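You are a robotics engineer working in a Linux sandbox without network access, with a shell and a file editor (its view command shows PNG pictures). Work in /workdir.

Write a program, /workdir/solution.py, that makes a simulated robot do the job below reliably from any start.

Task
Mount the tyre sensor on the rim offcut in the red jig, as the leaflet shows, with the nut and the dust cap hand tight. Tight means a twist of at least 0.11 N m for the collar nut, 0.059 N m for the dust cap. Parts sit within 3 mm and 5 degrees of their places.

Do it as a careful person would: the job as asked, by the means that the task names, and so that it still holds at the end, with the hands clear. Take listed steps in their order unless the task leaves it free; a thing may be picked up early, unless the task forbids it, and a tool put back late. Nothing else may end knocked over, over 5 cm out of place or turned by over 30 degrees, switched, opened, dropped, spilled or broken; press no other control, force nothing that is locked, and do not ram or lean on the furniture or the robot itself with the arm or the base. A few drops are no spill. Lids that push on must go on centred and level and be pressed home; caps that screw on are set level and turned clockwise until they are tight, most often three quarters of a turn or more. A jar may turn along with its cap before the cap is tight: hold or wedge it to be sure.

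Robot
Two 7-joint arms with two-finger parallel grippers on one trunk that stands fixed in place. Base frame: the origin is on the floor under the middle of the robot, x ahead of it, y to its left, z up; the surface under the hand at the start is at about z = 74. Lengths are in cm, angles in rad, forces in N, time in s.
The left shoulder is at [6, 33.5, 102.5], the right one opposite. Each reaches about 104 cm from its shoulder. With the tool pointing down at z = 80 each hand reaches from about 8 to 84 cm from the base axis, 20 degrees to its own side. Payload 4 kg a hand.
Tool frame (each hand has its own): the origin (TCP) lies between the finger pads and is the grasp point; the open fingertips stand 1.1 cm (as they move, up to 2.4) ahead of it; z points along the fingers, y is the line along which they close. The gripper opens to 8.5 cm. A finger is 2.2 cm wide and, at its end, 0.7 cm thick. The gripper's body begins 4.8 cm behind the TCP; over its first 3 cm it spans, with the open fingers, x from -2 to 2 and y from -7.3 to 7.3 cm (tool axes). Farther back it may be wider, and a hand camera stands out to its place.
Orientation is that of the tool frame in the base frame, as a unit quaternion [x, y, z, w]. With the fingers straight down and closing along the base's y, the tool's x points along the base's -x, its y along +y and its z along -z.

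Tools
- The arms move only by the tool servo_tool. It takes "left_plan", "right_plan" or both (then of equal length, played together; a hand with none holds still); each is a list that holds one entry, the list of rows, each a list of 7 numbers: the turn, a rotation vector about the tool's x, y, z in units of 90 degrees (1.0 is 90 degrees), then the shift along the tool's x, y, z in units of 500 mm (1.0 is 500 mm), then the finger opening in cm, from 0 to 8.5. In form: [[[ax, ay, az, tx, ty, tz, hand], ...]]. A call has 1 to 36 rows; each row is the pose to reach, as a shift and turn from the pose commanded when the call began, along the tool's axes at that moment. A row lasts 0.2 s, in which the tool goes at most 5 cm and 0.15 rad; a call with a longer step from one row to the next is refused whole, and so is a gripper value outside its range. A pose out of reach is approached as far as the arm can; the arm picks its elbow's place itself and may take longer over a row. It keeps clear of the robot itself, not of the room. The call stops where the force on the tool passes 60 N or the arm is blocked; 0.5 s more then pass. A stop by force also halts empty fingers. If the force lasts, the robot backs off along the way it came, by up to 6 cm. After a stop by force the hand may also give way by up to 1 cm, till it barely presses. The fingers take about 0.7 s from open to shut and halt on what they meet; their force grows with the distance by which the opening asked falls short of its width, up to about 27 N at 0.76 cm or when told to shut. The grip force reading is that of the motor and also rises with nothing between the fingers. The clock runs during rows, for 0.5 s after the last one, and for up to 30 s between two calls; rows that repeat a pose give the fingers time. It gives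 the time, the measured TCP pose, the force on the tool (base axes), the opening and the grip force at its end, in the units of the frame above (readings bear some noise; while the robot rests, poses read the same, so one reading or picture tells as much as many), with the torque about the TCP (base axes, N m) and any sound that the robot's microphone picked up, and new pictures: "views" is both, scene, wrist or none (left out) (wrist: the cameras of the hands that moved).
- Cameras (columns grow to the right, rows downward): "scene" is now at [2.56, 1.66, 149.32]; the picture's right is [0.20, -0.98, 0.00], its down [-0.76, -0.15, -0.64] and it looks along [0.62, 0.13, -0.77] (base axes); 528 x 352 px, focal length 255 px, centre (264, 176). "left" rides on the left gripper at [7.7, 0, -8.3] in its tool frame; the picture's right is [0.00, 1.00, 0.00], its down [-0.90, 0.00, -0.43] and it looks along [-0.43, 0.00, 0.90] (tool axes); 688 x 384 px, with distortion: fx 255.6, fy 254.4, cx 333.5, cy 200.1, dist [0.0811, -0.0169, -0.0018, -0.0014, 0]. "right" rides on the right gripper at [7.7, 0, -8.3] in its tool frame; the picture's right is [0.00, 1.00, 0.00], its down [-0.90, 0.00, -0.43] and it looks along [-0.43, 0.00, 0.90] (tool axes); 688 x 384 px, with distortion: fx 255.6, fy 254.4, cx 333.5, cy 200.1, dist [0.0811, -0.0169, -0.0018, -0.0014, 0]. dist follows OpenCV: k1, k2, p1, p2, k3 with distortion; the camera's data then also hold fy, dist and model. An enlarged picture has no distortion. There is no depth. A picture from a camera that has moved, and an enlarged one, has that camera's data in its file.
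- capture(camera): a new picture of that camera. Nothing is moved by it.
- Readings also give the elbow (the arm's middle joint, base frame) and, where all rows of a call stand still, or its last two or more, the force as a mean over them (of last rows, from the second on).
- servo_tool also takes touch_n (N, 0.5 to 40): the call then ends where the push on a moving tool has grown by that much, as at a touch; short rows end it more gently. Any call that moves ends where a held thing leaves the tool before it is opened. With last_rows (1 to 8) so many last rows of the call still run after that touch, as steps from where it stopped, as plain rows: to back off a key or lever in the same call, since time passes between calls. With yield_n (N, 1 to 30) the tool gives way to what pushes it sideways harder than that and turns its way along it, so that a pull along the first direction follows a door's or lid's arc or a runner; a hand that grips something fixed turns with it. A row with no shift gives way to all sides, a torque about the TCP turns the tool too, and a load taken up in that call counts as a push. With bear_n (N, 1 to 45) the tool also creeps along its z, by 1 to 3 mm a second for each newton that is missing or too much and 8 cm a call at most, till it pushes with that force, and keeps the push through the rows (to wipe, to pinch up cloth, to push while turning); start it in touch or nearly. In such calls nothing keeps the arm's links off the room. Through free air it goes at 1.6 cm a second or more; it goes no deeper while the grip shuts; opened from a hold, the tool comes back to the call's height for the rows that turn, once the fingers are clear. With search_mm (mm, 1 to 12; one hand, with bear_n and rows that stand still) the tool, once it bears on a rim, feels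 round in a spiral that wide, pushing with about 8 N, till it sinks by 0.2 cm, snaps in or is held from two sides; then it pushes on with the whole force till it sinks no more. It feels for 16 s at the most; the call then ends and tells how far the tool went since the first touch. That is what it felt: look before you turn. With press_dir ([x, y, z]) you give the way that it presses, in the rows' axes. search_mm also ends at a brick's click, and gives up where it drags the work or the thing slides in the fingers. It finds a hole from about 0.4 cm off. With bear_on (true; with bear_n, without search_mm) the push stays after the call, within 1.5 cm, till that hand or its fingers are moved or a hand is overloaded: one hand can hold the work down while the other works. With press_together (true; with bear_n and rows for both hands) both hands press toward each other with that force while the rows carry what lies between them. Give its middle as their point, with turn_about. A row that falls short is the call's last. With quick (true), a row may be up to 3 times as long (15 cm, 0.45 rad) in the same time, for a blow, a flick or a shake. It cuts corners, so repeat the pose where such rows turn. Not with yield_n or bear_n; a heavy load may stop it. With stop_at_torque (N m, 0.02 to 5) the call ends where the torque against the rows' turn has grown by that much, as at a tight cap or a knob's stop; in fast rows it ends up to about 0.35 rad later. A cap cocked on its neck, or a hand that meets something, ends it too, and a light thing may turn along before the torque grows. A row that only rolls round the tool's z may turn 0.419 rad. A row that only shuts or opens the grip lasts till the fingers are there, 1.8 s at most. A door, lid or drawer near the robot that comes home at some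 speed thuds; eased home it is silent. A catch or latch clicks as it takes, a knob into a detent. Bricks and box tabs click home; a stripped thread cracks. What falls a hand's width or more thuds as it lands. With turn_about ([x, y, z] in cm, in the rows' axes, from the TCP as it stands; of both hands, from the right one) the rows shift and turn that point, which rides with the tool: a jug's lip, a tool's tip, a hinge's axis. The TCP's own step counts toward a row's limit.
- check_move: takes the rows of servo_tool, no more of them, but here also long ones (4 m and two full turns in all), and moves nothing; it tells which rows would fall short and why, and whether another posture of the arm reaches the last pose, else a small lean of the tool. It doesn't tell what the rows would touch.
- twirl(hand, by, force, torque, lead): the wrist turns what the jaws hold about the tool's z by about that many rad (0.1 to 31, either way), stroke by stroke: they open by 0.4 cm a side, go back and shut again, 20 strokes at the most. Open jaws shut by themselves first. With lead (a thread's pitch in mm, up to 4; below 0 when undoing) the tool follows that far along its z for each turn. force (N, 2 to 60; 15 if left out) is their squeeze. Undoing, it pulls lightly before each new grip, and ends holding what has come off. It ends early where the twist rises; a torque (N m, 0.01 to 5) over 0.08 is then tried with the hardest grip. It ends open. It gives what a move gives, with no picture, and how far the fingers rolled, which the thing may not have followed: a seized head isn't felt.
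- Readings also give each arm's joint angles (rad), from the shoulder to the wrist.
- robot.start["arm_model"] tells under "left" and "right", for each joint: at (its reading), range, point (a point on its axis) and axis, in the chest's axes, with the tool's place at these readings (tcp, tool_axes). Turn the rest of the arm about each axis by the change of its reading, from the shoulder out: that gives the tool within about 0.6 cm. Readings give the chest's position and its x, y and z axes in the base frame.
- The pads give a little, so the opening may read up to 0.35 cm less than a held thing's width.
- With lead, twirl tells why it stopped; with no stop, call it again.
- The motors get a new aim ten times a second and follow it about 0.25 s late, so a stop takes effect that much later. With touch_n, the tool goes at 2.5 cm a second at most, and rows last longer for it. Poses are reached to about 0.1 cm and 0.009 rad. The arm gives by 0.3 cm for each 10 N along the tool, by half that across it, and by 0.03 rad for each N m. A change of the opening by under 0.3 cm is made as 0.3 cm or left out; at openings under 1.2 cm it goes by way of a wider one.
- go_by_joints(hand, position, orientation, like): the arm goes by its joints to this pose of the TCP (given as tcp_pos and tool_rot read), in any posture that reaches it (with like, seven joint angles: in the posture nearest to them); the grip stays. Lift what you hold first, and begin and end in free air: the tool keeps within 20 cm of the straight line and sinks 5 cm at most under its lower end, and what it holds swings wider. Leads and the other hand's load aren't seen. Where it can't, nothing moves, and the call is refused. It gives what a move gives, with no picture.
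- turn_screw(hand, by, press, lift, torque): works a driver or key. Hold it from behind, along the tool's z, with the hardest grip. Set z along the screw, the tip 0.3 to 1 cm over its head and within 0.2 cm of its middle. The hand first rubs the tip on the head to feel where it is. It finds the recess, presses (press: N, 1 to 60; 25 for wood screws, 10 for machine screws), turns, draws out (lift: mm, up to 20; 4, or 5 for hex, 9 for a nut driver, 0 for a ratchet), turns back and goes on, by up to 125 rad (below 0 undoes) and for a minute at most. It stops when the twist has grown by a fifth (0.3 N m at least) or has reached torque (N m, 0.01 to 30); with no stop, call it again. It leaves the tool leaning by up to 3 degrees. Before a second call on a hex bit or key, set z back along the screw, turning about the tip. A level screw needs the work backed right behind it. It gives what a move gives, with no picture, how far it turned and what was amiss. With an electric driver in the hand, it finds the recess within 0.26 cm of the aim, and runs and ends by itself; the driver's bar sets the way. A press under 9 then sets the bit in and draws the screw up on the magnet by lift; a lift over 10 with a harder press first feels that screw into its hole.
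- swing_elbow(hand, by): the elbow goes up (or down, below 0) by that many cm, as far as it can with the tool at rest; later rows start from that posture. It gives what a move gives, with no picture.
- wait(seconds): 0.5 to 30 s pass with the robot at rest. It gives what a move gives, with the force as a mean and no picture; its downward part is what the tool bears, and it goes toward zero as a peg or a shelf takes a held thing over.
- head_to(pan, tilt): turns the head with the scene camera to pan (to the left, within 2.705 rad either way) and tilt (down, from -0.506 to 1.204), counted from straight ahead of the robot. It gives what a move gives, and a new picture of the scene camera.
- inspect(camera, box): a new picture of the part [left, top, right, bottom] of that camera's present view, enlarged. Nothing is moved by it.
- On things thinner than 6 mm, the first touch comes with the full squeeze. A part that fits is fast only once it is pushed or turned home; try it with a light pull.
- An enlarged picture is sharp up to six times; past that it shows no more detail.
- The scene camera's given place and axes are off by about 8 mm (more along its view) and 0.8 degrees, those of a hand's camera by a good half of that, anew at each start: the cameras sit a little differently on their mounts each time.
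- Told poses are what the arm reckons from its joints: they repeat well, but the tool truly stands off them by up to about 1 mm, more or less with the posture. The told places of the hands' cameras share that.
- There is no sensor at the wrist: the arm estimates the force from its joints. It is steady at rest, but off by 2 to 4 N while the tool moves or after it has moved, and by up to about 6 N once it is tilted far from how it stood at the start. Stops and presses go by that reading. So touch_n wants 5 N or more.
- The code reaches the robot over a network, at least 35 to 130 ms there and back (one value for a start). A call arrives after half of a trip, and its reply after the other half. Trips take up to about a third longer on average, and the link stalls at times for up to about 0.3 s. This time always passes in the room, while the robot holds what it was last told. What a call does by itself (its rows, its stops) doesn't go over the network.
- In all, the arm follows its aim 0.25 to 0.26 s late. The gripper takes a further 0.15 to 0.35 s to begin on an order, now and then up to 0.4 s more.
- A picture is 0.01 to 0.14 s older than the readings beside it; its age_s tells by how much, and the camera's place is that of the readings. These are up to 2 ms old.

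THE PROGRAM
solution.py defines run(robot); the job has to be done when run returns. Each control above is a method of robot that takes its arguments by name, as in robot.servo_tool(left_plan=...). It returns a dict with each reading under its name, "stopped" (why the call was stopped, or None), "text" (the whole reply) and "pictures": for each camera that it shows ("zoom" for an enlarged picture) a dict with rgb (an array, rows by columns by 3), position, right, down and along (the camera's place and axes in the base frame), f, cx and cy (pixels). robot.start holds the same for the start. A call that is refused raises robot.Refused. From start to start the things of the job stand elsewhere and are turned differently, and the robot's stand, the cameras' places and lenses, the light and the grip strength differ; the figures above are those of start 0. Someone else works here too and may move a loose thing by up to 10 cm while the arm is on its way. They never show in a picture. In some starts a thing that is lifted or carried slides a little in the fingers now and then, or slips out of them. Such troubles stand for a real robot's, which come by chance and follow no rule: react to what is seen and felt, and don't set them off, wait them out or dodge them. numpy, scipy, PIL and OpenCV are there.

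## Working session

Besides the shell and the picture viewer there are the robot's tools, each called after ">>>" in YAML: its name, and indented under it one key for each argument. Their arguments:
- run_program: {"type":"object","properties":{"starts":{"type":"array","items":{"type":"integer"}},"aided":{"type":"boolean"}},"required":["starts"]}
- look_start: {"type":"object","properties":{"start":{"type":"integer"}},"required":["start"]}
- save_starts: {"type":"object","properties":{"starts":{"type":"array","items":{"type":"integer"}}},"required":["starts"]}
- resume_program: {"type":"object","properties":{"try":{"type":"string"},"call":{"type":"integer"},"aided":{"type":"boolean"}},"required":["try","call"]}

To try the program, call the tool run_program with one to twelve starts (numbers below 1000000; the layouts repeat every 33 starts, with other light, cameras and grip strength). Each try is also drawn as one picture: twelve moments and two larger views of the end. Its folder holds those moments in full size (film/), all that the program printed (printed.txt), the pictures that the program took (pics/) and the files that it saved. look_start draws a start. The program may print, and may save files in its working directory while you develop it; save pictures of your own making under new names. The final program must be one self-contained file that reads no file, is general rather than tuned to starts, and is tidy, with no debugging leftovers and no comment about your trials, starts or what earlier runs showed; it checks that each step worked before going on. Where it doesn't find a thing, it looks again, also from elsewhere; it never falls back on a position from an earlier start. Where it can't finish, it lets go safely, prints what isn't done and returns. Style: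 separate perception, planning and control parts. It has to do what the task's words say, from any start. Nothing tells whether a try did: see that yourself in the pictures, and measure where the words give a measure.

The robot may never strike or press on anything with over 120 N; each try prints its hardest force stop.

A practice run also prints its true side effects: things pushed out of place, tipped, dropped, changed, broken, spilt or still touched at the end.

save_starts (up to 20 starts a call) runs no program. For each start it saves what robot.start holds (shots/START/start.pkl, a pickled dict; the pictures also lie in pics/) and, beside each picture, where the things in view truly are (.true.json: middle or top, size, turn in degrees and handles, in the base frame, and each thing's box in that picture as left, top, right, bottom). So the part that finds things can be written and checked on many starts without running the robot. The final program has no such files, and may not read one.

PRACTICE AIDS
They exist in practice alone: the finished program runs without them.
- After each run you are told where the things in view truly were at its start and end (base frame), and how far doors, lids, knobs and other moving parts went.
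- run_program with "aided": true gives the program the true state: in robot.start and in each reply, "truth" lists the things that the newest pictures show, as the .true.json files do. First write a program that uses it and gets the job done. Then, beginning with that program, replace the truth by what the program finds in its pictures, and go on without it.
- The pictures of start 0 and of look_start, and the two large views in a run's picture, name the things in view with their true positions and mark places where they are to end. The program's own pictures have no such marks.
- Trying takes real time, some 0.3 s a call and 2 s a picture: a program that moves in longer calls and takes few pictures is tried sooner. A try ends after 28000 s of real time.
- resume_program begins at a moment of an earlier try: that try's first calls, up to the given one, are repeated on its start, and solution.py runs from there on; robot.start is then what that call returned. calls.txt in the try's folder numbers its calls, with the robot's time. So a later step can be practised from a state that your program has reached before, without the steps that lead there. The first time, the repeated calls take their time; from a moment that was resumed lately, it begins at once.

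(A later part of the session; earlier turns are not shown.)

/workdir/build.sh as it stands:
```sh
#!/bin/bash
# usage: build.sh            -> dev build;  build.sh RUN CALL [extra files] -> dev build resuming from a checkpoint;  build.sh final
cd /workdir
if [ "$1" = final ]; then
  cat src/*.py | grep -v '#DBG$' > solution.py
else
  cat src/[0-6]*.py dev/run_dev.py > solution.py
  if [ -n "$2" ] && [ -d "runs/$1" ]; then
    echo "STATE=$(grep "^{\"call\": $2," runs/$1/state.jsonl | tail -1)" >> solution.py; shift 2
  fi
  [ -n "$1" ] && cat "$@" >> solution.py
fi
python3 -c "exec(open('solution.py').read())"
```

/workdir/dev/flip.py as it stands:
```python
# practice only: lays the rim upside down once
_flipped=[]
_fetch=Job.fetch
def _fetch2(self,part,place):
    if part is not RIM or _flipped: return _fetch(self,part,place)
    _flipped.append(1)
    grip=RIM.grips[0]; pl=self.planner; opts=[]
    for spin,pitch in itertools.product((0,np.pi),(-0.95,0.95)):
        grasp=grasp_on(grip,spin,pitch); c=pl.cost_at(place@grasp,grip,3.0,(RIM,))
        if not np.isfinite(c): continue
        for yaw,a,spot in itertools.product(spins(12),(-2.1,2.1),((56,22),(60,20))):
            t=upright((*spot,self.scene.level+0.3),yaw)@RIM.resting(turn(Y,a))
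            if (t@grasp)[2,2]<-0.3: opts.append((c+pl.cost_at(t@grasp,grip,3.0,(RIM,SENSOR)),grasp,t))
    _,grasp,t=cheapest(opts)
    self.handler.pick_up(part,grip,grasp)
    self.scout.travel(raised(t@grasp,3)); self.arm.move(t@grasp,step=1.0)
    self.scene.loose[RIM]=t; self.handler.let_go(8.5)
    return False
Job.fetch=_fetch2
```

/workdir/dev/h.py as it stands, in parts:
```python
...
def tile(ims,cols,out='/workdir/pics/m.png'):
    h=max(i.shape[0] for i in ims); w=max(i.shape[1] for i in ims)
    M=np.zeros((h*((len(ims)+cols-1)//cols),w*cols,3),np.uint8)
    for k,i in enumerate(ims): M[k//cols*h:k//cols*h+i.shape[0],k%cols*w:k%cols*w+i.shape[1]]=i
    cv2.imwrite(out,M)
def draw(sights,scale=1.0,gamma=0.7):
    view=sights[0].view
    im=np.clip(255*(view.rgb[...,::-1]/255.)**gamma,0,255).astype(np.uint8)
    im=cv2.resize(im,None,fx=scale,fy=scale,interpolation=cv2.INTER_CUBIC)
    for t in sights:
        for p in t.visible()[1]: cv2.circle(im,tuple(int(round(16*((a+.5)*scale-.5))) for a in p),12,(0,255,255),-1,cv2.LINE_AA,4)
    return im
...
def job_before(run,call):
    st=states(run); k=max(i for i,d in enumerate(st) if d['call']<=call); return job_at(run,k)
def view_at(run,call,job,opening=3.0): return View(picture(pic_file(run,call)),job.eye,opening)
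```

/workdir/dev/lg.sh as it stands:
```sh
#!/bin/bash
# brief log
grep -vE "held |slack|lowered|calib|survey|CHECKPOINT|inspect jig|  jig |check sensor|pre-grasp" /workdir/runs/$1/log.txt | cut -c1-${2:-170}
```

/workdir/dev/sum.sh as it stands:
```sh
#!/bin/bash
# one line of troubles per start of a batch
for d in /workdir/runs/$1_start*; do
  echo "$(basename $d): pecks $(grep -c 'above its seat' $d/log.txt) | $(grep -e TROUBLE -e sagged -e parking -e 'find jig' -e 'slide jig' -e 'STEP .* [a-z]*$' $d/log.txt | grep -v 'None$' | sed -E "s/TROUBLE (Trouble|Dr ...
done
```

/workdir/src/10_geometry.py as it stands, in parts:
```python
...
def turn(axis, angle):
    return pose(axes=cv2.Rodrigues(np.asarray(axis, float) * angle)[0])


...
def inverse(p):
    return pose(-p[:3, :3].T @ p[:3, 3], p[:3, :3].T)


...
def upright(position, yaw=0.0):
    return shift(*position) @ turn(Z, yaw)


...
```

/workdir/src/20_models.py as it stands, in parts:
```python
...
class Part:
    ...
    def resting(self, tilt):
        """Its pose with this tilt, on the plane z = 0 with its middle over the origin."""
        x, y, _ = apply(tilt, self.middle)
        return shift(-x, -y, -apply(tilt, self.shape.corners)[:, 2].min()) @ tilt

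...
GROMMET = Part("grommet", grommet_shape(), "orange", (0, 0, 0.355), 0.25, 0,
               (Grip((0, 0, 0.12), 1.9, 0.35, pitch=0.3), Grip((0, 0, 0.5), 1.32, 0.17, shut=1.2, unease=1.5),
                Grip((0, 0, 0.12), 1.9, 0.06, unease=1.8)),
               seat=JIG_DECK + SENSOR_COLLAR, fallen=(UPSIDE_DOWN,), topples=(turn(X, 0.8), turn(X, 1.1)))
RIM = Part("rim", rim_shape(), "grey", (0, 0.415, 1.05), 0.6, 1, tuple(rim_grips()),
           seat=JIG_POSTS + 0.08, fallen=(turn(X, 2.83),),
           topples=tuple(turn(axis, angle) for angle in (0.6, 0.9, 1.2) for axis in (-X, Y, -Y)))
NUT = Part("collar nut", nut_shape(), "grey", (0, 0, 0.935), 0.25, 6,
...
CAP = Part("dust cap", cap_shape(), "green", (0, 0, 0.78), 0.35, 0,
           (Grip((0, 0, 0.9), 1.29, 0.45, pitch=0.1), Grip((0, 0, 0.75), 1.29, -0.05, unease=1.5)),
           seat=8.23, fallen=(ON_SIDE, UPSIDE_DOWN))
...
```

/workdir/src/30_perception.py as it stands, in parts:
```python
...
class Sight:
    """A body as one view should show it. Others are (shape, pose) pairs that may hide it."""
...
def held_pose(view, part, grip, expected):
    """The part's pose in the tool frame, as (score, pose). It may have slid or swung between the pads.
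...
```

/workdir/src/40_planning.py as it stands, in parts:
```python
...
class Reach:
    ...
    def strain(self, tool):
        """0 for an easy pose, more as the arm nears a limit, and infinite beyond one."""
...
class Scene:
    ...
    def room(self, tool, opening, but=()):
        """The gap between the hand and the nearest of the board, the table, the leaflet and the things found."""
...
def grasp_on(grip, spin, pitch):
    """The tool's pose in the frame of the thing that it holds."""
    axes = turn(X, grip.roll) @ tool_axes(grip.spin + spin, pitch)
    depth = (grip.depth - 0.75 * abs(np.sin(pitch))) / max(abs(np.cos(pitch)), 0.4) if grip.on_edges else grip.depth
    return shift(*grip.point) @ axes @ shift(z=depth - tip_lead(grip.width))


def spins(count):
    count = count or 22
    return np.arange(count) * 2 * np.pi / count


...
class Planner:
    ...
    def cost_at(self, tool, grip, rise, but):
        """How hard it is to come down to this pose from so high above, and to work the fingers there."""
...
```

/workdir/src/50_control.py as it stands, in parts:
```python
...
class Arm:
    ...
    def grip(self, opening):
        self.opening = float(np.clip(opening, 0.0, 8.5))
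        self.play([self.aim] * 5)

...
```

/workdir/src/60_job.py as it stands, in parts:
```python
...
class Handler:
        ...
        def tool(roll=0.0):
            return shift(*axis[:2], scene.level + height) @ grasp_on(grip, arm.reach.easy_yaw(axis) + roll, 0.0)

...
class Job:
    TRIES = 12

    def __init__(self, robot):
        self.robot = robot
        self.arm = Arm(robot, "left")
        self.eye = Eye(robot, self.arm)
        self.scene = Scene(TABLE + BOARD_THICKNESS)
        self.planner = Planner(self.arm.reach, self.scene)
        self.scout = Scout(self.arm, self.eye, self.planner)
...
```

```bash
cd /workdir && dev/lg.sh 052_start110 200 | head -34
```

```text
 82   flat rim [(373, 0.95, array([70.471, 31.008,  0.884,  0.001,  0.006, -1.57 ]))]
 82 TROUBLE TypeError('cannot unpack non-iterable NoneType object') 3.24 [66.86 25.54 90.24]
 88   flat rim [(375, 0.96, array([70.481, 30.995,  0.894,  0.002,  0.005, -1.571]))]
 88 taking rim 0 [70.482 30.991 75.984  0.     0.    -1.571] [70.892 30.991 77.331  0.     0.     1.571]
 93   gripped 5.56 [-0.008  0.021 -0.05  -0.006  0.003  0.002] [-0.9  0.5 -0.3]
 94 placing rim 0.24 [65.983 11.294 81.818 -0.001 -0.006  4.133]
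104   part above its seat by 1.15 [ 0.063 -0.028]
107   part above its seat by 0.03 [-0.017  0.102]
116   check rim 0.9 [ 0.043 -0.049  5.374 -0.012 -0.002 -0.002]
116 STEP fit the rim None
120   flat collar nut [(232, 0.87, array([ 59.316, -12.401,   0.083,  -0.003,  -0.003,   0.543]))]
120 taking collar nut 0 [ 59.312 -12.399  75.09    0.      0.      0.543] [ 58.974 -12.212  78.249  -0.097  -0.175   2.637]
124   gripped 1.4 [ 0.019 -0.026 -0.012 -0.002  0.001  0.001] [-1.7 -1.   1. ]
125 placing collar nut 0.8 [66.053 11.307 84.645 -0.12  -0.162  2.515]
134   part above its seat by 0.01 [-0.013 -0.006]
139   twirl None [ 0.013 -0.058  0.268]
141   twirl None [-0.025  0.013  0.208]
143   twirl None [-0.072 -0.005  0.078]
145   twirl the twist at the wrist rose to the torque asked for [0.056 0.01  0.008]
151   snug [1.6, 1.52, 1.4, 1.44, 1.52]
159   check collar nut 0.72 [-0.033  0.027  5.75   0.002 -0.001 -1.075]
159   check rim 0.89 [-0.014  0.024  5.37  -0.002 -0.008 -0.017]
159 STEP tighten the collar nut None
163   flat dust cap [(148, 0.9, array([55.002, 22.628,  0.086,  0.006, -0.   ,  0.   ]))]
163 taking dust cap 0 [55.002 22.623 75.09   0.     0.     0.   ] [54.811 22.68  77.979 -0.028 -0.096  2.856]
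167   gripped 1.28 [ 0.011 -0.018 -0.007 -0.    -0.001  0.004] [-1.  -1.3 -1.5]
168 placing dust cap 0.91 [66.122 11.162 86.218 -0.042 -0.09   2.701]
177   part above its seat by 0.02 [0.055 0.039]
182   twirl None [0.058 0.003 0.089]
184   twirl the twist at the wrist rose to the torque asked for [ 0.075 -0.007  0.109]
189   snug [1.28, 1.28, 1.28, 1.28]
197   check dust cap 0.88 [-0.039  0.022  8.039 -0.    -0.006 -1.142]
197   check rim 0.89 [-0.024  0.033  5.37  -0.002 -0.004 -0.015]
197 STEP tighten the dust cap None
```

```bash
cd /workdir && sed -i 's/for angle in (0.6, 0.9, 1.2) for axis in (-X, Y, -Y)/for angle in (0.3, 0.6, 0.9, 1.2) for axis in (-X, Y, -Y)/' src/20_models.py && cat > dev/q20.py <<'E'
exec(open('/workdir/dev/h.py').read())
job=job_before('050_start110',78); sc=job.scene; pl=job.planner; place=upright((70.48,31,75.98),-1.57); grip=RIM.grips[0]
for spin,pitch in itertools.product((0,np.pi),(-0.95,-0.8,0.8,0.95)):
    grasp=grasp_on(grip,spin,pitch); t=place@grasp
    print(spin,pitch,pl.cost_at(t,grip,3.0,(RIM,)),pl.reach.strain(t),sc.room(t,grip.width,(RIM,)),sc.room(t,grip.opening,(RIM,)))
    o=[]
    for yaw,a,spot in itertools.product(spins(12),(-2.0,2.0),((56,22),(60,20))):
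        t=upright((*spot,sc.level+0.3),yaw)@RIM.resting(turn(Y,a))
        if (t@grasp)[2,2]<-0.3: o.append(round(pl.cost_at(t@grasp,grip,3.0,(RIM,)),1))
    print(o)
E
OMP_NUM_THREADS=1 timeout 570 python3 -u dev/q20.py | sed 's/np.float64//g' | cut -c1-220
```

```text
0 -0.95 inf 0.16071541314009186 -3.0055312587468537 -3.0055312587468537
[inf, inf, inf, inf, (0.3), (0.3), (0.1), (0.1), (0.0), (0.0), inf, (9.4), inf, inf, (1.8), (0.1), (0.2), (0.2), (0.4), (0.7), inf, inf, inf, inf]
0 -0.8 inf 0.1611041902108139 -0.9783706503727359 -0.9783706503727359
[inf, inf, inf, inf, (0.5), inf, (0.1), (0.1), (0.0), (0.0), inf, inf, inf, inf, (1.7), (0.1), (0.2), (0.2), (0.4), inf, inf, inf, inf, inf]
0 0.8 1.1733908694428856 0.16672372960101964 0.24003772650610244 0.24657603383887228
[inf, inf, inf, inf, inf, inf, inf, inf, inf, inf, inf, inf, inf, inf, inf, inf, inf, inf, inf, inf, inf, inf, inf, inf]
0 0.95 inf 0.16711865805784606 -1.1422479381760686 -1.1422479381760686
[inf, inf, (2.2), (0.5), (0.3), (0.3), (0.1), (5.7), inf, inf, inf, inf, inf, inf, inf, inf, (0.2), (0.2), (0.4), (0.4), (3.2), (4.0), inf, inf]
3.141592653589793 -0.95 inf 0.08624793259696703 -3.0055312587468537 -3.0055312587468537
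[inf, inf, (1.8), (0.1), (0.2), (0.2), (0.4), (0.7), inf, inf, inf, inf, inf, inf, inf, inf, (0.3), (0.3), (0.1), (0.1), (0.0), (0.0), inf, (9.4)]
3.141592653589793 -0.8 inf 0.08653204770520802 -0.9783706503727359 -0.9783706503727359
[inf, inf, (1.7), (0.1), (0.2), (0.2), (0.4), inf, inf, inf, inf, inf, inf, inf, inf, inf, (0.5), inf, (0.1), (0.1), (0.0), (0.0), inf, inf]
3.141592653589793 0.8 1.0212701763192502 0.09066338303920185 0.24003772650610244 0.595742854060731
[inf, inf, inf, inf, inf, inf, inf, inf, inf, inf, inf, inf, inf, inf, inf, inf, inf, inf, inf, inf, inf, inf, inf, inf]
3.141592653589793 0.95 1.0218542999343592 0.09095544484675638 0.24003772650610244 0.43445751313109615
[inf, inf, inf, inf, (0.2), (0.2), (0.4), (0.4), (3.2), (3.9), inf, inf, inf, inf, (2.2), (0.5), (0.3), (0.3), (0.1), (5.5), inf, inf, inf, inf]
```

```bash
cd /workdir && sed -i 's/(-2.1,2.1)/(-2.0,2.0)/' dev/flip.py && ./build.sh 050_start110 78 dev/flip.py
```

```text
(no output)
```

>>> resume_program:
  try: "050_start110"
  call: 78

```text
start 110: the program ran to its end; ended at 747 s after 166 calls; force stops 0; side effects: none; picture: runs/053_start110/film.png
truly, at the start (base frame, cm): valve jig middle [66.3, 11.1, 78.3], turned 57.0 degrees; upright tyre sensor middle [60.0, 29.0, 78.7], turned -90.0 degrees; sealing grommet middle [68.0, -7.0, 76.3], turned -90.0 degrees; wheel rim offcut middle [70.9, 31.0, 76.9], turned -90.0 degrees; collar nut middle [59.3, -12.4, 76.0], turned 61.0 degrees; dust cap middle [55.0, 22.6, 75.9], turned 16.0 degrees; blue parts board middle [63.0, 9.0, 75.1], turned -90.0 degrees
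truly, at the end (base frame, cm): valve jig middle [66.3, 11.1, 78.3], turned 57.0 degrees; upright tyre sensor middle [66.3, 11.0, 80.5], turned 56.0 degrees; sealing grommet middle [66.3, 11.0, 80.5], turned 17.0 degrees; wheel rim offcut middle [65.9, 11.3, 81.4], turned 56.0 degrees; collar nut middle [66.3, 11.0, 81.8], turned 41.0 degrees; dust cap middle [66.3, 11.1, 83.9], turned 6.0 degrees; blue parts board middle [63.0, 9.0, 75.1], turned -90.0 degrees; valve mount leaflet middle [89.8, 9.0, 87.3], turned -90.0 degrees
```

```bash
cd /workdir && dev/lg.sh 053_start110 200 | sed '/STEP fit the rim/q' | head -44
```

```text
 82   flat rim [(376, 0.96, array([70.484, 30.99 ,  0.874, -0.   ,  0.006, -1.571]))]
 82 taking rim 0 [70.489 30.986 75.963  0.     0.    -1.571] [70.898 32.136 77.085 -0.95  -0.     1.571]
 87   gripped 5.68 [ 0.016  0.021 -0.04  -0.001 -0.001  0.   ] [-0.9  0.8  4.8]
 98   flat rim [(0, 0.0, array([  0.  ,   0.  , -75.09,   0.  ,   0.  ,   0.  ]))]
 98   leaning rim [(85, 0.53, array([52.661, 20.099,  2.704, -0.236,  0.461, -1.716])), (41, 0.53, array([55.417, 19.087,  6.426,  0.173, -1.544, -0.572]))]
100 candidate rim 0.76 [51.93  19.401 76.47   2.242  1.829  0.325]
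104   flat rim [(252, 0.89, array([51.976, 19.345,  1.391,  2.241,  1.822,  0.357]))]
104   leaning rim [(252, 0.89, array([51.976, 19.345,  1.391,  2.24 ,  1.821,  0.358])), (252, 0.89, array([51.976, 19.345,  1.391,  2.241,  1.822,  0.357]))]
104 taking rim 19 [51.976 19.345 76.481  2.24   1.821  0.358] [53.648 24.292 77.151 -0.886  0.153  1.354]
109   gripped 5.88 [ 0.066 -0.004 -0.112 -0.001 -0.001 -0.001] [-3.6  1.5  4.2]
110 parking rim [55.58  15.948 79.939 -1.154 -0.309 -2.389] [52.943 13.486 83.857  0.834 -0.976  0.9  ]
123   flat rim [(327, 0.88, array([54.087, 14.618,  0.124,  0.008,  0.015, -2.579]))]
124 taking rim 2 [54.085 14.605 75.09  -0.    -0.    -2.579] [54.304 14.258 77.068 -0.     0.     3.705]
128   gripped 5.56 [-0.006  0.001 -0.031 -0.001  0.004  0.   ] [-2.3 -1.1 -0.5]
129 placing rim 0.25 [66.027 11.307 82.429 -0.003  0.003  0.992]
139   part above its seat by 0.46 [0.029 0.01 ]
142   part above its seat by 0.44 [-0.021  0.03 ]
145   part above its seat by 0.44 [ 0.019 -0.01 ]
148   part above its seat by 0.45 [-0.041  0.04 ]
151   part above its seat by 0.44 [ 0.039 -0.   ]
154   part above its seat by -0.02 [ 0.009 -0.   ]
162   check rim 0.9 [-0.103 -0.031  5.39  -0.011 -0.001 -0.004]
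162 STEP fit the rim None
```

```bash
cd /workdir && ./build.sh 048_start85 165
```

```text
(no output)
```

>>> resume_program:
  try: "048_start85"
  call: 165

```text
start 85: the program ran to its end; ended at 1006 s after 155 calls; force stops 0; side effects: none; picture: runs/054_start85/film.png
truly, at the start (base frame, cm): valve jig middle [60.6, -6.4, 78.3], turned 85.0 degrees; upright tyre sensor middle [60.0, 19.0, 78.7], turned -90.0 degrees; sealing grommet middle [68.0, -17.0, 76.3], turned -90.0 degrees; wheel rim offcut middle [70.9, 21.0, 76.9], turned -90.0 degrees; collar nut middle [73.3, -23.3, 76.0], turned -73.0 degrees; dust cap middle [50.0, -3.9, 75.9], turned -50.0 degrees; blue parts board middle [63.0, -1.0, 75.1], turned -90.0 degrees
truly, at the end (base frame, cm): valve jig middle [59.0, -6.6, 78.3], turned 85.0 degrees; upright tyre sensor middle [58.9, -6.6, 80.5], turned -95.0 degrees; sealing grommet middle [58.9, -6.6, 80.5], turned -141.0 degrees; wheel rim offcut middle [58.5, -6.6, 81.4], turned 85.0 degrees; collar nut middle [58.9, -6.6, 81.8], turned -144.0 degrees; dust cap middle [58.9, -6.6, 83.9], turned -80.0 degrees; blue parts board middle [63.0, -1.0, 75.1], turned -90.0 degrees; valve mount leaflet middle [90.1, 2.8, 87.3], turned -90.0 degrees
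```

```bash
cd /workdir && dev/lg.sh 054_start85 200 | sed '/STEP fit the rim/q' | head -44
```

```text
169   flat rim [(66, 0.55, array([66.343, -5.694,  1.94 ,  1.819, -1.974, -0.604]))]
169   leaning rim [(238, 0.81, array([66.029, -5.67 ,  1.142,  0.363,  0.336,  1.46 ])), (238, 0.81, array([66.028, -5.67 ,  1.144,  0.363,  0.336,  1.46 ]))]
170 slide jig [-0.611  2.937  0.     0.     0.     0.   ] Grip(point=(5.1, 0, 4.5), width=3.58, depth=0.6, spin=0.0, roll=0.0, pitch=0.0, play=1.4, shut=0.0, unease=0.0, on_edges=False) [60.991 -1.283
174   gripped 3.59 [-0.05  -0.018  0.007  0.003 -0.    -0.003] [0.4 0.  0.6]
182   flat rim [(302, 0.85, array([66.706, -5.737,  0.122, -0.004,  0.003,  1.517]))]
183 slide jig [-0.395  2.974  0.     0.     0.     0.   ] Grip(point=(-5.1, 0, 4.5), width=3.58, depth=0.6, spin=0.0, roll=0.0, pitch=0.0, play=1.4, shut=0.0, unease=0.0, on_edges=False) [ 58.231 -11.
187   gripped 3.59 [-0.    -0.001 -0.053  0.004 -0.002  0.002] [1.2 0.1 0.1]
195   flat rim [(269, 0.83, array([66.651, -5.73 , -0.017,  0.083,  0.081,  1.515]))]
195   leaning rim [(287, 0.84, array([66.683, -5.731,  0.117, -0.004, -0.   ,  1.517])), (276, 0.84, array([66.651, -5.73 ,  0.002,  0.083,  0.081,  1.515]))]
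196 taking rim 2 [66.68  -5.728 75.172  0.     0.     1.517] [66.27  -5.706 77.15   0.    -0.     1.517]
200   gripped 5.62 [-0.066 -0.04  -0.012  0.     0.     0.001] [-0.1 -0.4 -0.4]
201 placing rim 0.06 [56.029 -6.31  82.492  0.    -0.     1.469]
210   part above its seat by 0.4 [0.007 0.028]
212   part above its seat by 0.97 [ 0.057 -0.062]
215   part above its seat by -0.06 [0.037 0.088]
223   check rim 0.92 [ 0.033 -0.035  5.37  -0.024 -0.003  0.002]
223 STEP fit the rim None
```

```bash
cd /workdir && sed -i 's/    TRIES = 12/    TRIES = 16/' src/60_job.py && ./build.sh
```

```text
(no output)
```

>>> run_program:
  starts: [115,116,117,118,119,120,132,133,134,135,136,137]

```text
start 115: the program ran to its end; ended at 576 s after 191 calls; force stops 0; side effects: none; picture: runs/055_start115/film.png
truly, at the start (base frame, cm): valve jig middle [68.8, 11.9, 78.3], turned 96.0 degrees; upright tyre sensor middle [65.0, 34.0, 78.7], turned -90.0 degrees; sealing grommet middle [73.0, -2.0, 76.3], turned -90.0 degrees; wheel rim offcut middle [75.9, 36.0, 76.9], turned -90.0 degrees; collar nut middle [68.0, -9.0, 76.4], turned -90.0 degrees; dust cap middle [53.0, 4.0, 75.9], turned -47.0 degrees
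truly, at the end (base frame, cm): valve jig middle [68.8, 11.9, 78.3], turned 96.0 degrees; upright tyre sensor middle [68.8, 11.9, 80.5], turned -85.0 degrees; sealing grommet middle [68.8, 11.9, 80.5], turned -139.0 degrees; wheel rim offcut middle [68.4, 11.8, 81.4], turned 95.0 degrees; collar nut middle [68.8, 11.9, 81.8], turned -91.0 degrees; dust cap middle [68.8, 11.9, 83.9], turned -34.0 degrees; blue parts board middle [68.0, 14.0, 75.1], turned -90.0 degrees; valve mount leaflet middle [94.9, 25.5, 87.3], turned -90.0 degrees

start 116: the program ran to its end; ended at 557 s after 188 calls; force stops 0; side effects: none; picture: runs/055_start116/film.png
truly, at the start (base frame, cm): valve jig middle [60.0, 11.9, 78.3], turned 87.0 degrees; upright tyre sensor middle [60.0, 29.0, 78.7], turned -90.0 degrees; sealing grommet middle [68.0, -7.0, 76.3], turned -90.0 degrees; wheel rim offcut middle [70.9, 31.0, 76.9], turned -90.0 degrees; collar nut middle [63.0, -14.0, 76.4], turned -90.0 degrees; dust cap middle [53.3, 14.0, 75.9], turned 140.0 degrees; blue parts board middle [63.0, 9.0, 75.1], turned -90.0 degrees
truly, at the end (base frame, cm): valve jig middle [60.0, 11.9, 78.3], turned 87.0 degrees; upright tyre sensor middle [60.0, 11.9, 80.5], turned -93.0 degrees; sealing grommet middle [59.9, 11.9, 80.5], turned -133.0 degrees; wheel rim offcut middle [59.5, 11.9, 81.4], turned 87.0 degrees; collar nut middle [60.0, 11.9, 81.8], turned -94.0 degrees; dust cap middle [59.9, 11.9, 83.9], turned 129.0 degrees; blue parts board middle [63.0, 9.0, 75.1], turned -90.0 degrees; valve mount leaflet middle [89.8, 9.0, 87.3], turned -90.0 degrees

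start 117: the program ran to its end; ended at 570 s after 184 calls; force stops 0; side effects: none; picture: runs/055_start117/film.png
truly, at the start (base frame, cm): valve jig middle [68.6, 1.9, 78.3], turned 176.0 degrees; upright tyre sensor middle [65.0, 29.0, 78.7], turned -90.0 degrees; sealing grommet middle [73.0, -7.0, 76.3], turned -90.0 degrees; wheel rim offcut middle [75.9, 31.0, 76.9], turned -90.0 degrees; collar nut middle [68.0, -14.0, 76.4], turned -90.0 degrees; dust cap middle [61.8, -14.6, 75.9], turned -73.0 degrees; blue parts board middle [68.0, 9.0, 75.1], turned -90.0 degrees
truly, at the end (base frame, cm): valve jig middle [68.6, 1.9, 78.3], turned 175.0 degrees; upright tyre sensor middle [68.6, 1.9, 80.5], turned -5.0 degrees; sealing grommet middle [68.5, 1.9, 80.5], turned -62.0 degrees; wheel rim offcut middle [68.5, 1.5, 81.4], turned 175.0 degrees; collar nut middle [68.6, 1.9, 81.8], turned -100.0 degrees; dust cap middle [68.5, 1.9, 83.9], turned -62.0 degrees; blue parts board middle [68.0, 9.0, 75.1], turned -90.0 degrees; valve mount leaflet middle [94.8, 9.0, 87.3], turned -90.0 degrees

start 118: the program ran to its end; ended at 587 s after 200 calls; force stops 0; side effects: none; picture: runs/055_start118/film.png
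truly, at the start (base frame, cm): valve jig middle [60.6, -6.4, 78.3], turned 85.0 degrees; upright tyre sensor middle [60.0, 19.0, 78.7], turned -90.0 degrees; sealing grommet middle [68.0, -17.0, 76.3], turned -90.0 degrees; wheel rim offcut middle [70.9, 21.0, 76.9], turned -90.0 degrees; collar nut middle [73.3, -23.3, 76.0], turned -73.0 degrees; dust cap middle [50.0, -3.9, 75.9], turned -50.0 degrees; blue parts board middle [63.0, -1.0, 75.1], turned -90.0 degrees
truly, at the end (base frame, cm): valve jig middle [60.7, -6.3, 78.3], turned 85.0 degrees; upright tyre sensor middle [60.7, -6.3, 80.5], turned -96.0 degrees; sealing grommet middle [60.7, -6.3, 80.5], turned -132.0 degrees; wheel rim offcut middle [60.2, -6.2, 81.4], turned 85.0 degrees; collar nut middle [60.7, -6.3, 81.8], turned -100.0 degrees; dust cap middle [60.7, -6.3, 83.9], turned -47.0 degrees; blue parts board middle [63.0, -1.0, 75.1], turned -90.0 degrees; valve mount leaflet middle [90.1, 2.8, 87.3], turned -90.0 degrees

start 119: the program ran to its end; ended at 563 s after 181 calls; force stops 0; side effects: none; picture: runs/055_start119/film.png
truly, at the start (base frame, cm): valve jig middle [69.9, 11.0, 78.3], turned -85.0 degrees; upright tyre sensor middle [60.0, 29.0, 78.7], turned -90.0 degrees; sealing grommet middle [68.0, -7.0, 76.3], turned -90.0 degrees; wheel rim offcut middle [70.9, 31.0, 76.9], turned -90.0 degrees; collar nut middle [74.1, -14.6, 76.0], turned 3.0 degrees; dust cap middle [56.9, 23.8, 75.9], turned -8.0 degrees; blue parts board middle [63.0, 9.0, 75.1], turned -90.0 degrees
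truly, at the end (base frame, cm): valve jig middle [69.9, 11.0, 78.3], turned -85.0 degrees; upright tyre sensor middle [69.9, 11.1, 80.5], turned -86.0 degrees; sealing grommet middle [69.9, 11.1, 80.5], turned -122.0 degrees; wheel rim offcut middle [70.3, 11.1, 81.4], turned -86.0 degrees; collar nut middle [69.9, 11.1, 81.8], turned -24.0 degrees; dust cap middle [69.9, 11.1, 83.9], turned -45.0 degrees; blue parts board middle [63.0, 9.0, 75.1], turned -90.0 degrees; valve mount leaflet middle [89.8, 9.0, 87.3], turned -90.0 degrees

start 120: the program ran to its end; ended at 1052 s after 433 calls; force stops 0; side effects: none; picture: runs/055_start120/film.png
truly, at the start (base frame, cm): valve jig middle [66.4, 5.2, 78.3], turned 49.0 degrees; upright tyre sensor middle [60.0, 19.0, 78.7], turned -90.0 degrees; sealing grommet middle [68.0, -17.0, 76.3], turned -90.0 degrees; wheel rim offcut middle [70.9, 21.0, 76.9], turned -90.0 degrees; collar nut middle [63.0, -24.0, 76.4], turned -90.0 degrees; dust cap middle [53.8, -3.3, 75.9], turned 178.0 degrees; blue parts board middle [63.0, -1.0, 75.1], turned -90.0 degrees
truly, at the end (base frame, cm): valve jig middle [66.4, 5.2, 78.3], turned 49.0 degrees; upright tyre sensor middle [66.4, 5.2, 80.5], turned 48.0 degrees; wheel rim offcut middle [66.0, 5.4, 81.4], turned 48.0 degrees; collar nut middle [66.4, 5.2, 81.8], turned -99.0 degrees; dust cap middle [66.3, 5.2, 83.9], turned -124.0 degrees; blue parts board middle [63.0, -1.0, 75.1], turned -90.0 degrees; valve mount leaflet middle [89.8, -1.0, 87.3], turned -90.0 degrees

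start 132: the program ran to its end; ended at 579 s after 204 calls; force stops 0; side effects: none; picture: runs/055_start132/film.png
truly, at the start (base frame, cm): valve jig middle [72.2, 14.9, 78.3], turned 95.0 degrees; upright tyre sensor middle [60.0, 29.0, 78.7], turned -90.0 degrees; sealing grommet middle [68.0, -7.0, 76.3], turned -90.0 degrees; wheel rim offcut middle [70.9, 31.0, 76.9], turned -90.0 degrees; collar nut middle [70.8, -13.9, 76.0], turned -67.0 degrees; dust cap middle [49.1, -3.5, 75.9], turned -3.0 degrees; blue parts board middle [63.0, 9.0, 75.1], turned -90.0 degrees
truly, at the end (base frame, cm): valve jig middle [72.2, 14.9, 78.3], turned 95.0 degrees; upright tyre sensor middle [72.2, 14.9, 80.5], turned -86.0 degrees; wheel rim offcut middle [71.8, 14.9, 81.4], turned 94.0 degrees; collar nut middle [72.2, 14.9, 81.8], turned -100.0 degrees; dust cap middle [72.2, 14.9, 83.9], turned 22.0 degrees; valve mount leaflet middle [89.8, 9.0, 87.3], turned -90.0 degrees; blue parts board middle [63.0, 9.0, 75.1], turned -90.0 degrees

start 133: the program ran to its end; ended at 595 s after 206 calls; force stops 0; side effects: none; picture: runs/055_start133/film.png
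truly, at the start (base frame, cm): valve jig middle [66.2, 7.3, 78.3], turned -18.0 degrees; upright tyre sensor middle [60.0, 24.0, 78.7], turned -90.0 degrees; sealing grommet middle [68.0, -12.0, 76.3], turned -90.0 degrees; wheel rim offcut middle [70.9, 26.0, 76.9], turned -90.0 degrees; collar nut middle [59.3, -10.2, 76.0], turned 140.0 degrees; dust cap middle [50.8, -11.8, 75.9], turned -101.0 degrees; blue parts board middle [63.0, 4.0, 75.1], turned -90.0 degrees; valve mount leaflet middle [89.8, 4.0, 87.3], turned -90.0 degrees
truly, at the end (base frame, cm): valve jig middle [66.2, 7.3, 78.3], turned -18.0 degrees; upright tyre sensor middle [66.2, 7.3, 80.5], turned -19.0 degrees; wheel rim offcut middle [66.4, 7.7, 81.4], turned -19.0 degrees; collar nut middle [66.2, 7.3, 81.8], turned -153.0 degrees; dust cap middle [66.3, 7.3, 83.9], turned -63.0 degrees; blue parts board middle [63.0, 4.0, 75.1], turned -90.0 degrees; valve mount leaflet middle [89.8, 4.0, 87.3], turned -90.0 degrees

start 134: the program ran to its end; ended at 622 s after 197 calls; force stops 0; side effects: none; picture: runs/055_start134/film.png
truly, at the start (base frame, cm): valve jig middle [64.2, 14.7, 78.3], turned -125.0 degrees; upright tyre sensor middle [60.0, 29.0, 78.7], turned -90.0 degrees; sealing grommet middle [68.0, -7.0, 76.3], turned -90.0 degrees; wheel rim offcut middle [70.9, 31.0, 76.9], turned -90.0 degrees; collar nut middle [63.0, -14.0, 76.4], turned -90.0 degrees; dust cap middle [56.2, 3.0, 75.9], turned -47.0 degrees; blue parts board middle [63.0, 9.0, 75.1], turned -90.0 degrees
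truly, at the end (base frame, cm): valve jig middle [64.2, 14.7, 78.3], turned -125.0 degrees; upright tyre sensor middle [64.2, 14.7, 80.5], turned 55.0 degrees; sealing grommet middle [64.2, 14.6, 80.5], turned -16.0 degrees; wheel rim offcut middle [64.5, 14.4, 81.4], turned -125.0 degrees; collar nut middle [64.2, 14.7, 81.8], turned -77.0 degrees; dust cap middle [64.2, 14.7, 83.9], turned -24.0 degrees; blue parts board middle [63.0, 9.0, 75.1], turned -90.0 degrees; valve mount leaflet middle [89.8, 9.0, 87.3], turned -90.0 degrees

start 135: the program ran to its end; ended at 580 s after 188 calls; force stops 0; side effects: none; picture: runs/055_start135/film.png
truly, at the start (base frame, cm): valve jig middle [64.7, 4.3, 78.3], turned -99.0 degrees; upright tyre sensor middle [65.0, 33.8, 78.7], turned -90.0 degrees; sealing grommet middle [73.0, -2.1, 76.3], turned -90.0 degrees; wheel rim offcut middle [75.8, 35.8, 76.9], turned -90.0 degrees; collar nut middle [70.1, -9.0, 76.0], turned -70.0 degrees; dust cap middle [54.4, -3.2, 75.9], turned 162.0 degrees
truly, at the end (base frame, cm): valve jig middle [64.7, 4.3, 78.3], turned -99.0 degrees; upright tyre sensor middle [64.7, 4.3, 80.5], turned -99.0 degrees; sealing grommet middle [64.7, 4.3, 80.5], turned -173.0 degrees; wheel rim offcut middle [65.1, 4.2, 81.4], turned -99.0 degrees; collar nut middle [64.7, 4.3, 81.8], turned 152.0 degrees; dust cap middle [64.7, 4.3, 83.9], turned 172.0 degrees; blue parts board middle [68.0, 13.8, 75.1], turned -90.0 degrees; valve mount leaflet middle [94.8, 14.0, 87.3], turned -90.0 degrees

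start 136: the program ran to its end; ended at 633 s after 202 calls; force stops 0; side effects: none; picture: runs/055_start136/film.png
truly, at the start (base frame, cm): valve jig middle [67.1, 15.0, 78.3], turned -99.0 degrees; upright tyre sensor middle [60.0, 29.0, 78.7], turned -90.0 degrees; sealing grommet middle [68.0, -7.0, 76.3], turned -90.0 degrees; wheel rim offcut middle [70.9, 31.0, 76.9], turned -90.0 degrees; collar nut middle [72.0, -14.2, 76.0], turned 94.0 degrees; dust cap middle [49.9, 0.9, 75.9], turned -79.0 degrees; blue parts board middle [63.0, 9.0, 75.1], turned -90.0 degrees
truly, at the end (base frame, cm): valve jig middle [67.1, 15.0, 78.3], turned -99.0 degrees; upright tyre sensor middle [67.1, 15.1, 80.5], turned -100.0 degrees; sealing grommet middle [67.1, 15.1, 80.5], turned -136.0 degrees; wheel rim offcut middle [67.5, 15.0, 81.4], turned -100.0 degrees; collar nut middle [67.1, 15.1, 81.8], turned 80.0 degrees; dust cap middle [67.1, 15.1, 83.9], turned -48.0 degrees; blue parts board middle [63.0, 9.0, 75.1], turned -90.0 degrees; valve mount leaflet middle [89.8, 9.0, 87.3], turned -90.0 degrees

start 137: the program ran to its end; ended at 582 s after 184 calls; force stops 0; side effects: none; picture: runs/055_start137/film.png
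truly, at the start (base frame, cm): valve jig middle [69.2, 10.4, 78.3], turned -55.0 degrees; upright tyre sensor middle [65.0, 34.0, 78.7], turned -90.0 degrees; sealing grommet middle [73.0, -2.0, 76.3], turned -90.0 degrees; wheel rim offcut middle [75.9, 36.0, 76.9], turned -90.0 degrees; collar nut middle [68.0, -9.0, 76.4], turned -90.0 degrees; dust cap middle [52.7, -0.6, 75.9], turned -17.0 degrees; blue parts board middle [68.0, 14.0, 75.1], turned -90.0 degrees
truly, at the end (base frame, cm): valve jig middle [69.2, 10.4, 78.3], turned -56.0 degrees; upright tyre sensor middle [69.2, 10.4, 80.5], turned -56.0 degrees; sealing grommet middle [69.2, 10.4, 80.5], turned -133.0 degrees; wheel rim offcut middle [69.6, 10.6, 81.4], turned -56.0 degrees; collar nut middle [69.2, 10.4, 81.8], turned -81.0 degrees; dust cap middle [69.2, 10.4, 83.9], turned 8.0 degrees; blue parts board middle [68.0, 14.0, 75.1], turned -90.0 degrees; valve mount leaflet middle [95.1, 15.4, 87.3], turned -91.0 degrees
```

```bash
cd /workdir && dev/sum.sh 055 | cut -c1-400
```

```text
055_start115: pecks 7 | 
055_start116: pecks 5 | 
055_start117: pecks 5 | 
055_start118: pecks 10 | 
055_start119: pecks 5 | 
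055_start120: pecks 6 |  62 sagged 0.4 ; 62 ('the grommet lies awry in the fingers') 1.82 ; 62 parking grommet ;184 sagged 0.35 ;184 ('the dust cap lies awry in the fingers') 1.28 ;184 parking dust cap ;186 sagged 0.37 ;204 sagged 0.27 ;204 ('the dust cap lies awry in the fingers') 1.28 ;204 parking dust cap ;206 sagged 0.38 ;218 ('the dust cap moved') 2.69 ;244 sagged 0.3 ;244 ('the dust cap lies
055_start132: pecks 5 | 152 ('the dust cap moved') 2.81 ;
055_start133: pecks 5 | 153 ('the dust cap moved') 2.75 ;
055_start134: pecks 5 |  59 ('the fingers did not close on the grommet') 1.32 ;
055_start135: pecks 5 | 
055_start136: pecks 5 |  84 ('slip') 0.0 ;
055_start137: pecks 5 | 156 sagged 0.37 ;159 sagged 0.34 ;
```

```bash
cd /workdir && grep -vE "slack|lowered|survey|CHECKPOINT|inspect jig|  jig |check sensor" runs/055_start120/log.txt | awk '($1>=18 && $1<=23) || ($1>=56 && $1<=66) || $1>=172' | grep -E "held|TROUBLE|calibrated|pre-grasp|flat|placing" | cut -c1-125 | head -90; awk '$1>=172 && $1<=260 {printf "%s ", $1}' runs/055_start120/pics.txt
```

```text
 21 calibrated 0.75 [ 0.547  0.053 -0.492  0.    -0.004  0.   ] [66.343  5.26  75.165  0.     0.     0.853]
 56   pre-grasp 0.82 [ 0.002 -0.037 -0.004  0.     0.     0.   ]
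 59 placing grommet 1.1 [65.968  4.742 82.256  0.223 -0.199  3.991]
 62     held 0.4 0.4 [0.002 0.017 0.002] [ 0.001 -0.    -0.001]
 62     held 0.53 0.44 [ 0.23  -0.05  -0.286] [-0.015  0.008  0.014]
 62 TROUBLE Trouble('the grommet lies awry in the fingers') 1.82 [65.99  4.72 89.63]
 65     held 0.76 0.76 [ 0.013 -0.113  0.009] [-0.001 -0.     0.002]
 65     held 0.75 0.73 [ 0.042 -0.111 -0.036] [-0.018 -0.017  0.017]
177   flat dust cap [(130, 0.84, array([53.804, -3.258,  0.06 , -0.015, -0.027, -0.   ]))]
179   pre-grasp 0.83 [ 0.012 -0.    -0.     0.     0.     0.   ]
182 placing dust cap 0.89 [66.135  5.312 86.28  -0.051 -0.083  2.562]
184     held 0.25 0.25 [-0.007  0.031 -0.005] [-0.002  0.     0.002]
184     held 0.31 0.31 [-0.041  0.012 -0.014] [-0.021  0.017  0.023]
184 TROUBLE Trouble('the dust cap lies awry in the fingers') 1.28 [66.16  5.37 89.63]
186     held 0.2 0.2 [-0.003  0.041 -0.002] [-0.     0.     0.001]
186     held 0.43 0.33 [ 0.197 -0.044 -0.334] [-0.033  0.007  0.037]
197   flat dust cap [(91, 0.71, array([53.344, 11.519,  0.058, -0.016, -0.049, -0.   ]))]
199   pre-grasp 0.83 [ 0.023 -0.001  0.001  0.     0.    -0.   ]
202 placing dust cap 0.88 [66.114  5.261 86.269 -0.029 -0.094  2.851]
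204     held 0.32 0.32 [-0.01   0.    -0.007] [ 0.002  0.    -0.002]
204     held 0.31 0.31 [-0.027 -0.004 -0.013] [ 0.001  0.003 -0.002]
204 TROUBLE Trouble('the dust cap lies awry in the fingers') 1.28 [66.09  5.25 89.65]
206     held 0.33 0.33 [-0.004  0.019 -0.003] [ 0.  0. -0.]
206     held 0.36 0.33 [ 0.027 -0.001 -0.08 ] [-0.011  0.006  0.012]
216   flat dust cap [(132, 0.85, array([53.455, 11.468,  0.005, -0.003,  0.003,  0.   ]))]
218   pre-grasp -0.05 [-0.014  0.    -0.     0.     0.     0.   ]
218 TROUBLE Trouble('the dust cap is no longer where it was') 2.69 [53.29 11.53 81.08]
224   flat dust cap [(0, 0.0, array([  0.   ,   0.   , -75.165,   0.   ,   0.   ,   0.   ]))]
236   flat dust cap [(98, 0.74, array([61.537, 12.754,  0.012, -0.007,  0.003,  0.   ]))]
239   pre-grasp 0.86 [ 0.031 -0.004  0.001  0.     0.    -0.   ]
242 placing dust cap 0.88 [66.132  5.292 86.279 -0.052 -0.077  2.561]
244     held 0.21 0.21 [-0.004  0.029 -0.003] [-0.001 -0.     0.001]
244     held 0.36 0.25 [ 0.261  0.016 -0.373] [-0.014  0.003  0.015]
244 TROUBLE Trouble('the dust cap lies awry in the fingers') 1.28 [66.06  5.32 89.68]
246     held 0.2 0.2 [-0.004  0.034 -0.003] [-0. -0.  0.]
246     held 0.34 0.33 [ 0.013  0.017 -0.069] [-0.026  0.004  0.029]
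256   flat dust cap [(114, 0.79, array([53.46 , 11.455,  0.039, -0.01 , -0.04 , -0.   ]))]
258   pre-grasp 0.9 [ 0.02  -0.022 -0.     0.     0.    -0.   ]
261 placing dust cap 0.89 [66.124  5.293 86.28  -0.055 -0.084  2.563]
263     held 0.28 0.28 [-0.009  0.023 -0.007] [-0.001  0.     0.001]
263     held 0.41 0.38 [ 0.026  0.001 -0.114] [-0.04   0.013  0.044]
263 TROUBLE Trouble('the dust cap lies awry in the fingers') 1.28 [66.12  5.27 89.64]
265     held 0.23 0.23 [-0.008  0.028 -0.006] [-0.001  0.     0.001]
265     held 0.42 0.34 [ 0.156 -0.005 -0.291] [-0.035 -0.014  0.039]
276   flat dust cap [(133, 0.85, array([53.384, 11.507,  0.049,  0.004, -0.01 ,  0.   ]))]
278   pre-grasp 0.77 [-0.    -0.014  0.001  0.     0.    -0.   ]
281 placing dust cap 0.83 [66.153  5.275 86.229 -0.055 -0.084  2.566]
283     held 0.27 0.27 [ 0.009 -0.003  0.007] [ 0.001 -0.    -0.001]
283     held 0.36 0.34 [-0.022  0.01   0.057] [-0.013 -0.009  0.014]
283 TROUBLE Trouble('the dust cap lies awry in the fingers') 1.28 [66.16  5.32 89.64]
285     held 0.33 0.33 [ 0.008 -0.001  0.006] [-0.002 -0.     0.003]
285     held 0.34 0.33 [0.02  0.001 0.003] [-0.004 -0.015  0.005]
295   flat dust cap [(141, 0.88, array([53.543, 11.396,  0.061, -0.001,  0.003,  0.   ]))]
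297   pre-grasp 0.89 [ 0.051  0.019  0.002  0.     0.    -0.   ]
300 placing dust cap 0.88 [66.152  5.282 86.278 -0.056 -0.08   2.564]
302     held 0.31 0.31 [-0.008  0.01  -0.006] [-0.  0.  0.]
302     held 0.33 0.25 [ 0.177 -0.013 -0.278] [ 0.01   0.002 -0.011]
302 TROUBLE Trouble('the dust cap lies awry in the fingers') 1.28 [66.11  5.24 89.68]
304     held 0.31 0.31 [-0.01   0.007 -0.007] [-0.  0.  0.]
304     held 0.38 0.3 [ 0.172 -0.034 -0.291] [-0.009  0.     0.01 ]
314   flat dust cap [(139, 0.87, array([53.4  , 11.41 ,  0.029,  0.001,  0.001,  0.   ]))]
316   pre-grasp 0.79 [ 0.009 -0.006  0.001  0.     0.    -0.   ]
319 placing dust cap 0.87 [66.138  5.29  86.259 -0.056 -0.081  2.561]
321     held 0.27 0.27 [ 0.007 -0.002  0.005] [-0.001 -0.     0.001]
321     held 0.28 0.25 [ 0.074 -0.002 -0.024] [-0.004  0.066  0.004]
321 TROUBLE Trouble('the dust cap lies awry in the fingers') 1.28 [66.12  5.32 89.7 ]
323     held 0.31 0.31 [ 0.008 -0.     0.006] [ 0.001 -0.    -0.001]
323     held 0.32 0.3 [-0.022  0.002  0.055] [-0.006 -0.011  0.006]
333   flat dust cap [(108, 0.77, array([53.55 , 11.422,  0.05 , -0.004, -0.038, -0.   ]))]
336   pre-grasp 0.87 [ 0.032  0.011  0.     0.     0.    -0.   ]
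339 placing dust cap 0.92 [66.112  5.305 86.3   -0.057 -0.085  2.562]
341     held 0.2 0.2 [-0.012  0.033 -0.009] [ 0.  0. -0.]
341     held 0.43 0.39 [ 0.053 -0.001 -0.147] [ 0.008  0.01  -0.009]
344     held 0.36 0.36 [-0.001  0.004 -0.001] [ 0.002 -0.    -0.002]
344     held 0.41 0.37 [ 0.077 -0.008 -0.112] [-0.026  0.011  0.029]
344 TROUBLE Trouble('the dust cap lies awry in the fingers') 1.28 [66.08  5.32 87.41]
346     held 0.42 0.42 [-0.002  0.008 -0.001] [ 0.  0. -0.]
346     held 0.46 0.4 [ 0.117 -0.    -0.173] [-0.043  0.008  0.047]
356   flat dust cap [(139, 0.87, array([53.371, 11.471,  0.045,  0.002,  0.   ,  0.   ]))]
358   pre-grasp 0.82 [-0.007 -0.014  0.001  0.     0.    -0.   ]
361 placing dust cap 0.87 [66.153  5.293 86.259 -0.056 -0.082  2.567]
363     held 0.19 0.19 [0.007 0.039 0.005] [-0.002 -0.     0.002]
363     held 0.38 0.36 [0.079 0.006 0.044] [-0.01   0.068  0.01 ]
363 TROUBLE Trouble('the dust cap lies awry in the fingers') 1.28 [66.15  5.3  89.66]
365     held 0.22 0.22 [ 0.01  -0.006  0.008] [ 0.002 -0.    -0.003]
365     held 0.32 0.32 [ 0.044 -0.003  0.041] [ 0.003 -0.001 -0.004]
375   flat dust cap [(130, 0.84, array([53.476, 11.386,  0.055, -0.007,  0.005,  0.   ]))]
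377   pre-grasp 0.87 [ 0.031  0.022  0.002  0.     0.    -0.   ]
380 placing dust cap 0.85 [66.328  5.168 86.288  0.001 -0.002  2.561]
382     held 0.12 0.12 [0.007 0.033 0.005] [-0.003 -0.     0.004]
172 173 175 177 179 184 186 195 197 199 204 206 214 216 218 222 224 226 227 228 229 230 231 232 234 236 237 239 244 246 254 256 258 
```

```bash
cd /workdir && cat > dev/q21.py <<'E'
exec(open('/workdir/dev/h.py').read())
ims=[]
for run,c,part in (('055_start120',184,CAP),('055_start120',186,CAP),('055_start120',62,GROMMET),('055_start137',156,CAP)):
    job=job_before(run,c); grip=part.grips[0]
    v=view_at(run,c,job,1.28 if part is CAP else 1.82)
    expected=inverse(grasp_on(grip,0,grip.pitch))
    s,h=held_pose(v,part,grip,expected)
    ims.append(draw([Sight(v,part.shape,v.tool@h,(v.hand,))],1.0,0.6)[:,100:588])
    ims.append(np.clip(255*(v.rgb[...,::-1]/255.)**0.6,0,255).astype(np.uint8)[:,100:588])
os.remove('/workdir/pics/m.png'); tile(ims[0::2]+ims[1::2],4)
im=cv2.imread('/workdir/pics/m.png'); cv2.imwrite('/workdir/pics/m.png',cv2.resize(im,None,fx=0.8,fy=0.8,interpolation=cv2.INTER_AREA))
E
OMP_NUM_THREADS=1 timeout 570 python3 -u dev/q21.py | cut -c1-220
```

```text
    held 0.23 0.23 [-0.    0.03 -0.  ] [-0.  0.  0.]
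    held 0.42 0.33 [ 0.19 -0.04 -0.31] [-0.06 -0.    0.06]
    held 0.23 0.23 [0.   0.03 0.  ] [-0.  0.  0.]
    held 0.44 0.35 [ 0.18 -0.05 -0.3 ] [-0.04 -0.    0.04]
    held 0.41 0.41 [ 0.   -0.03  0.  ] [ 0. -0. -0.]
    held 0.73 0.72 [-0.03 -0.1   0.04] [ 0.  0. -0.]
    held 0.5 0.5 [ 0.04 -0.03  0.03] [ 0. -0. -0.]
    held 0.52 0.5 [-0.   -0.03  0.09] [ 0.01 -0.01 -0.01]
```

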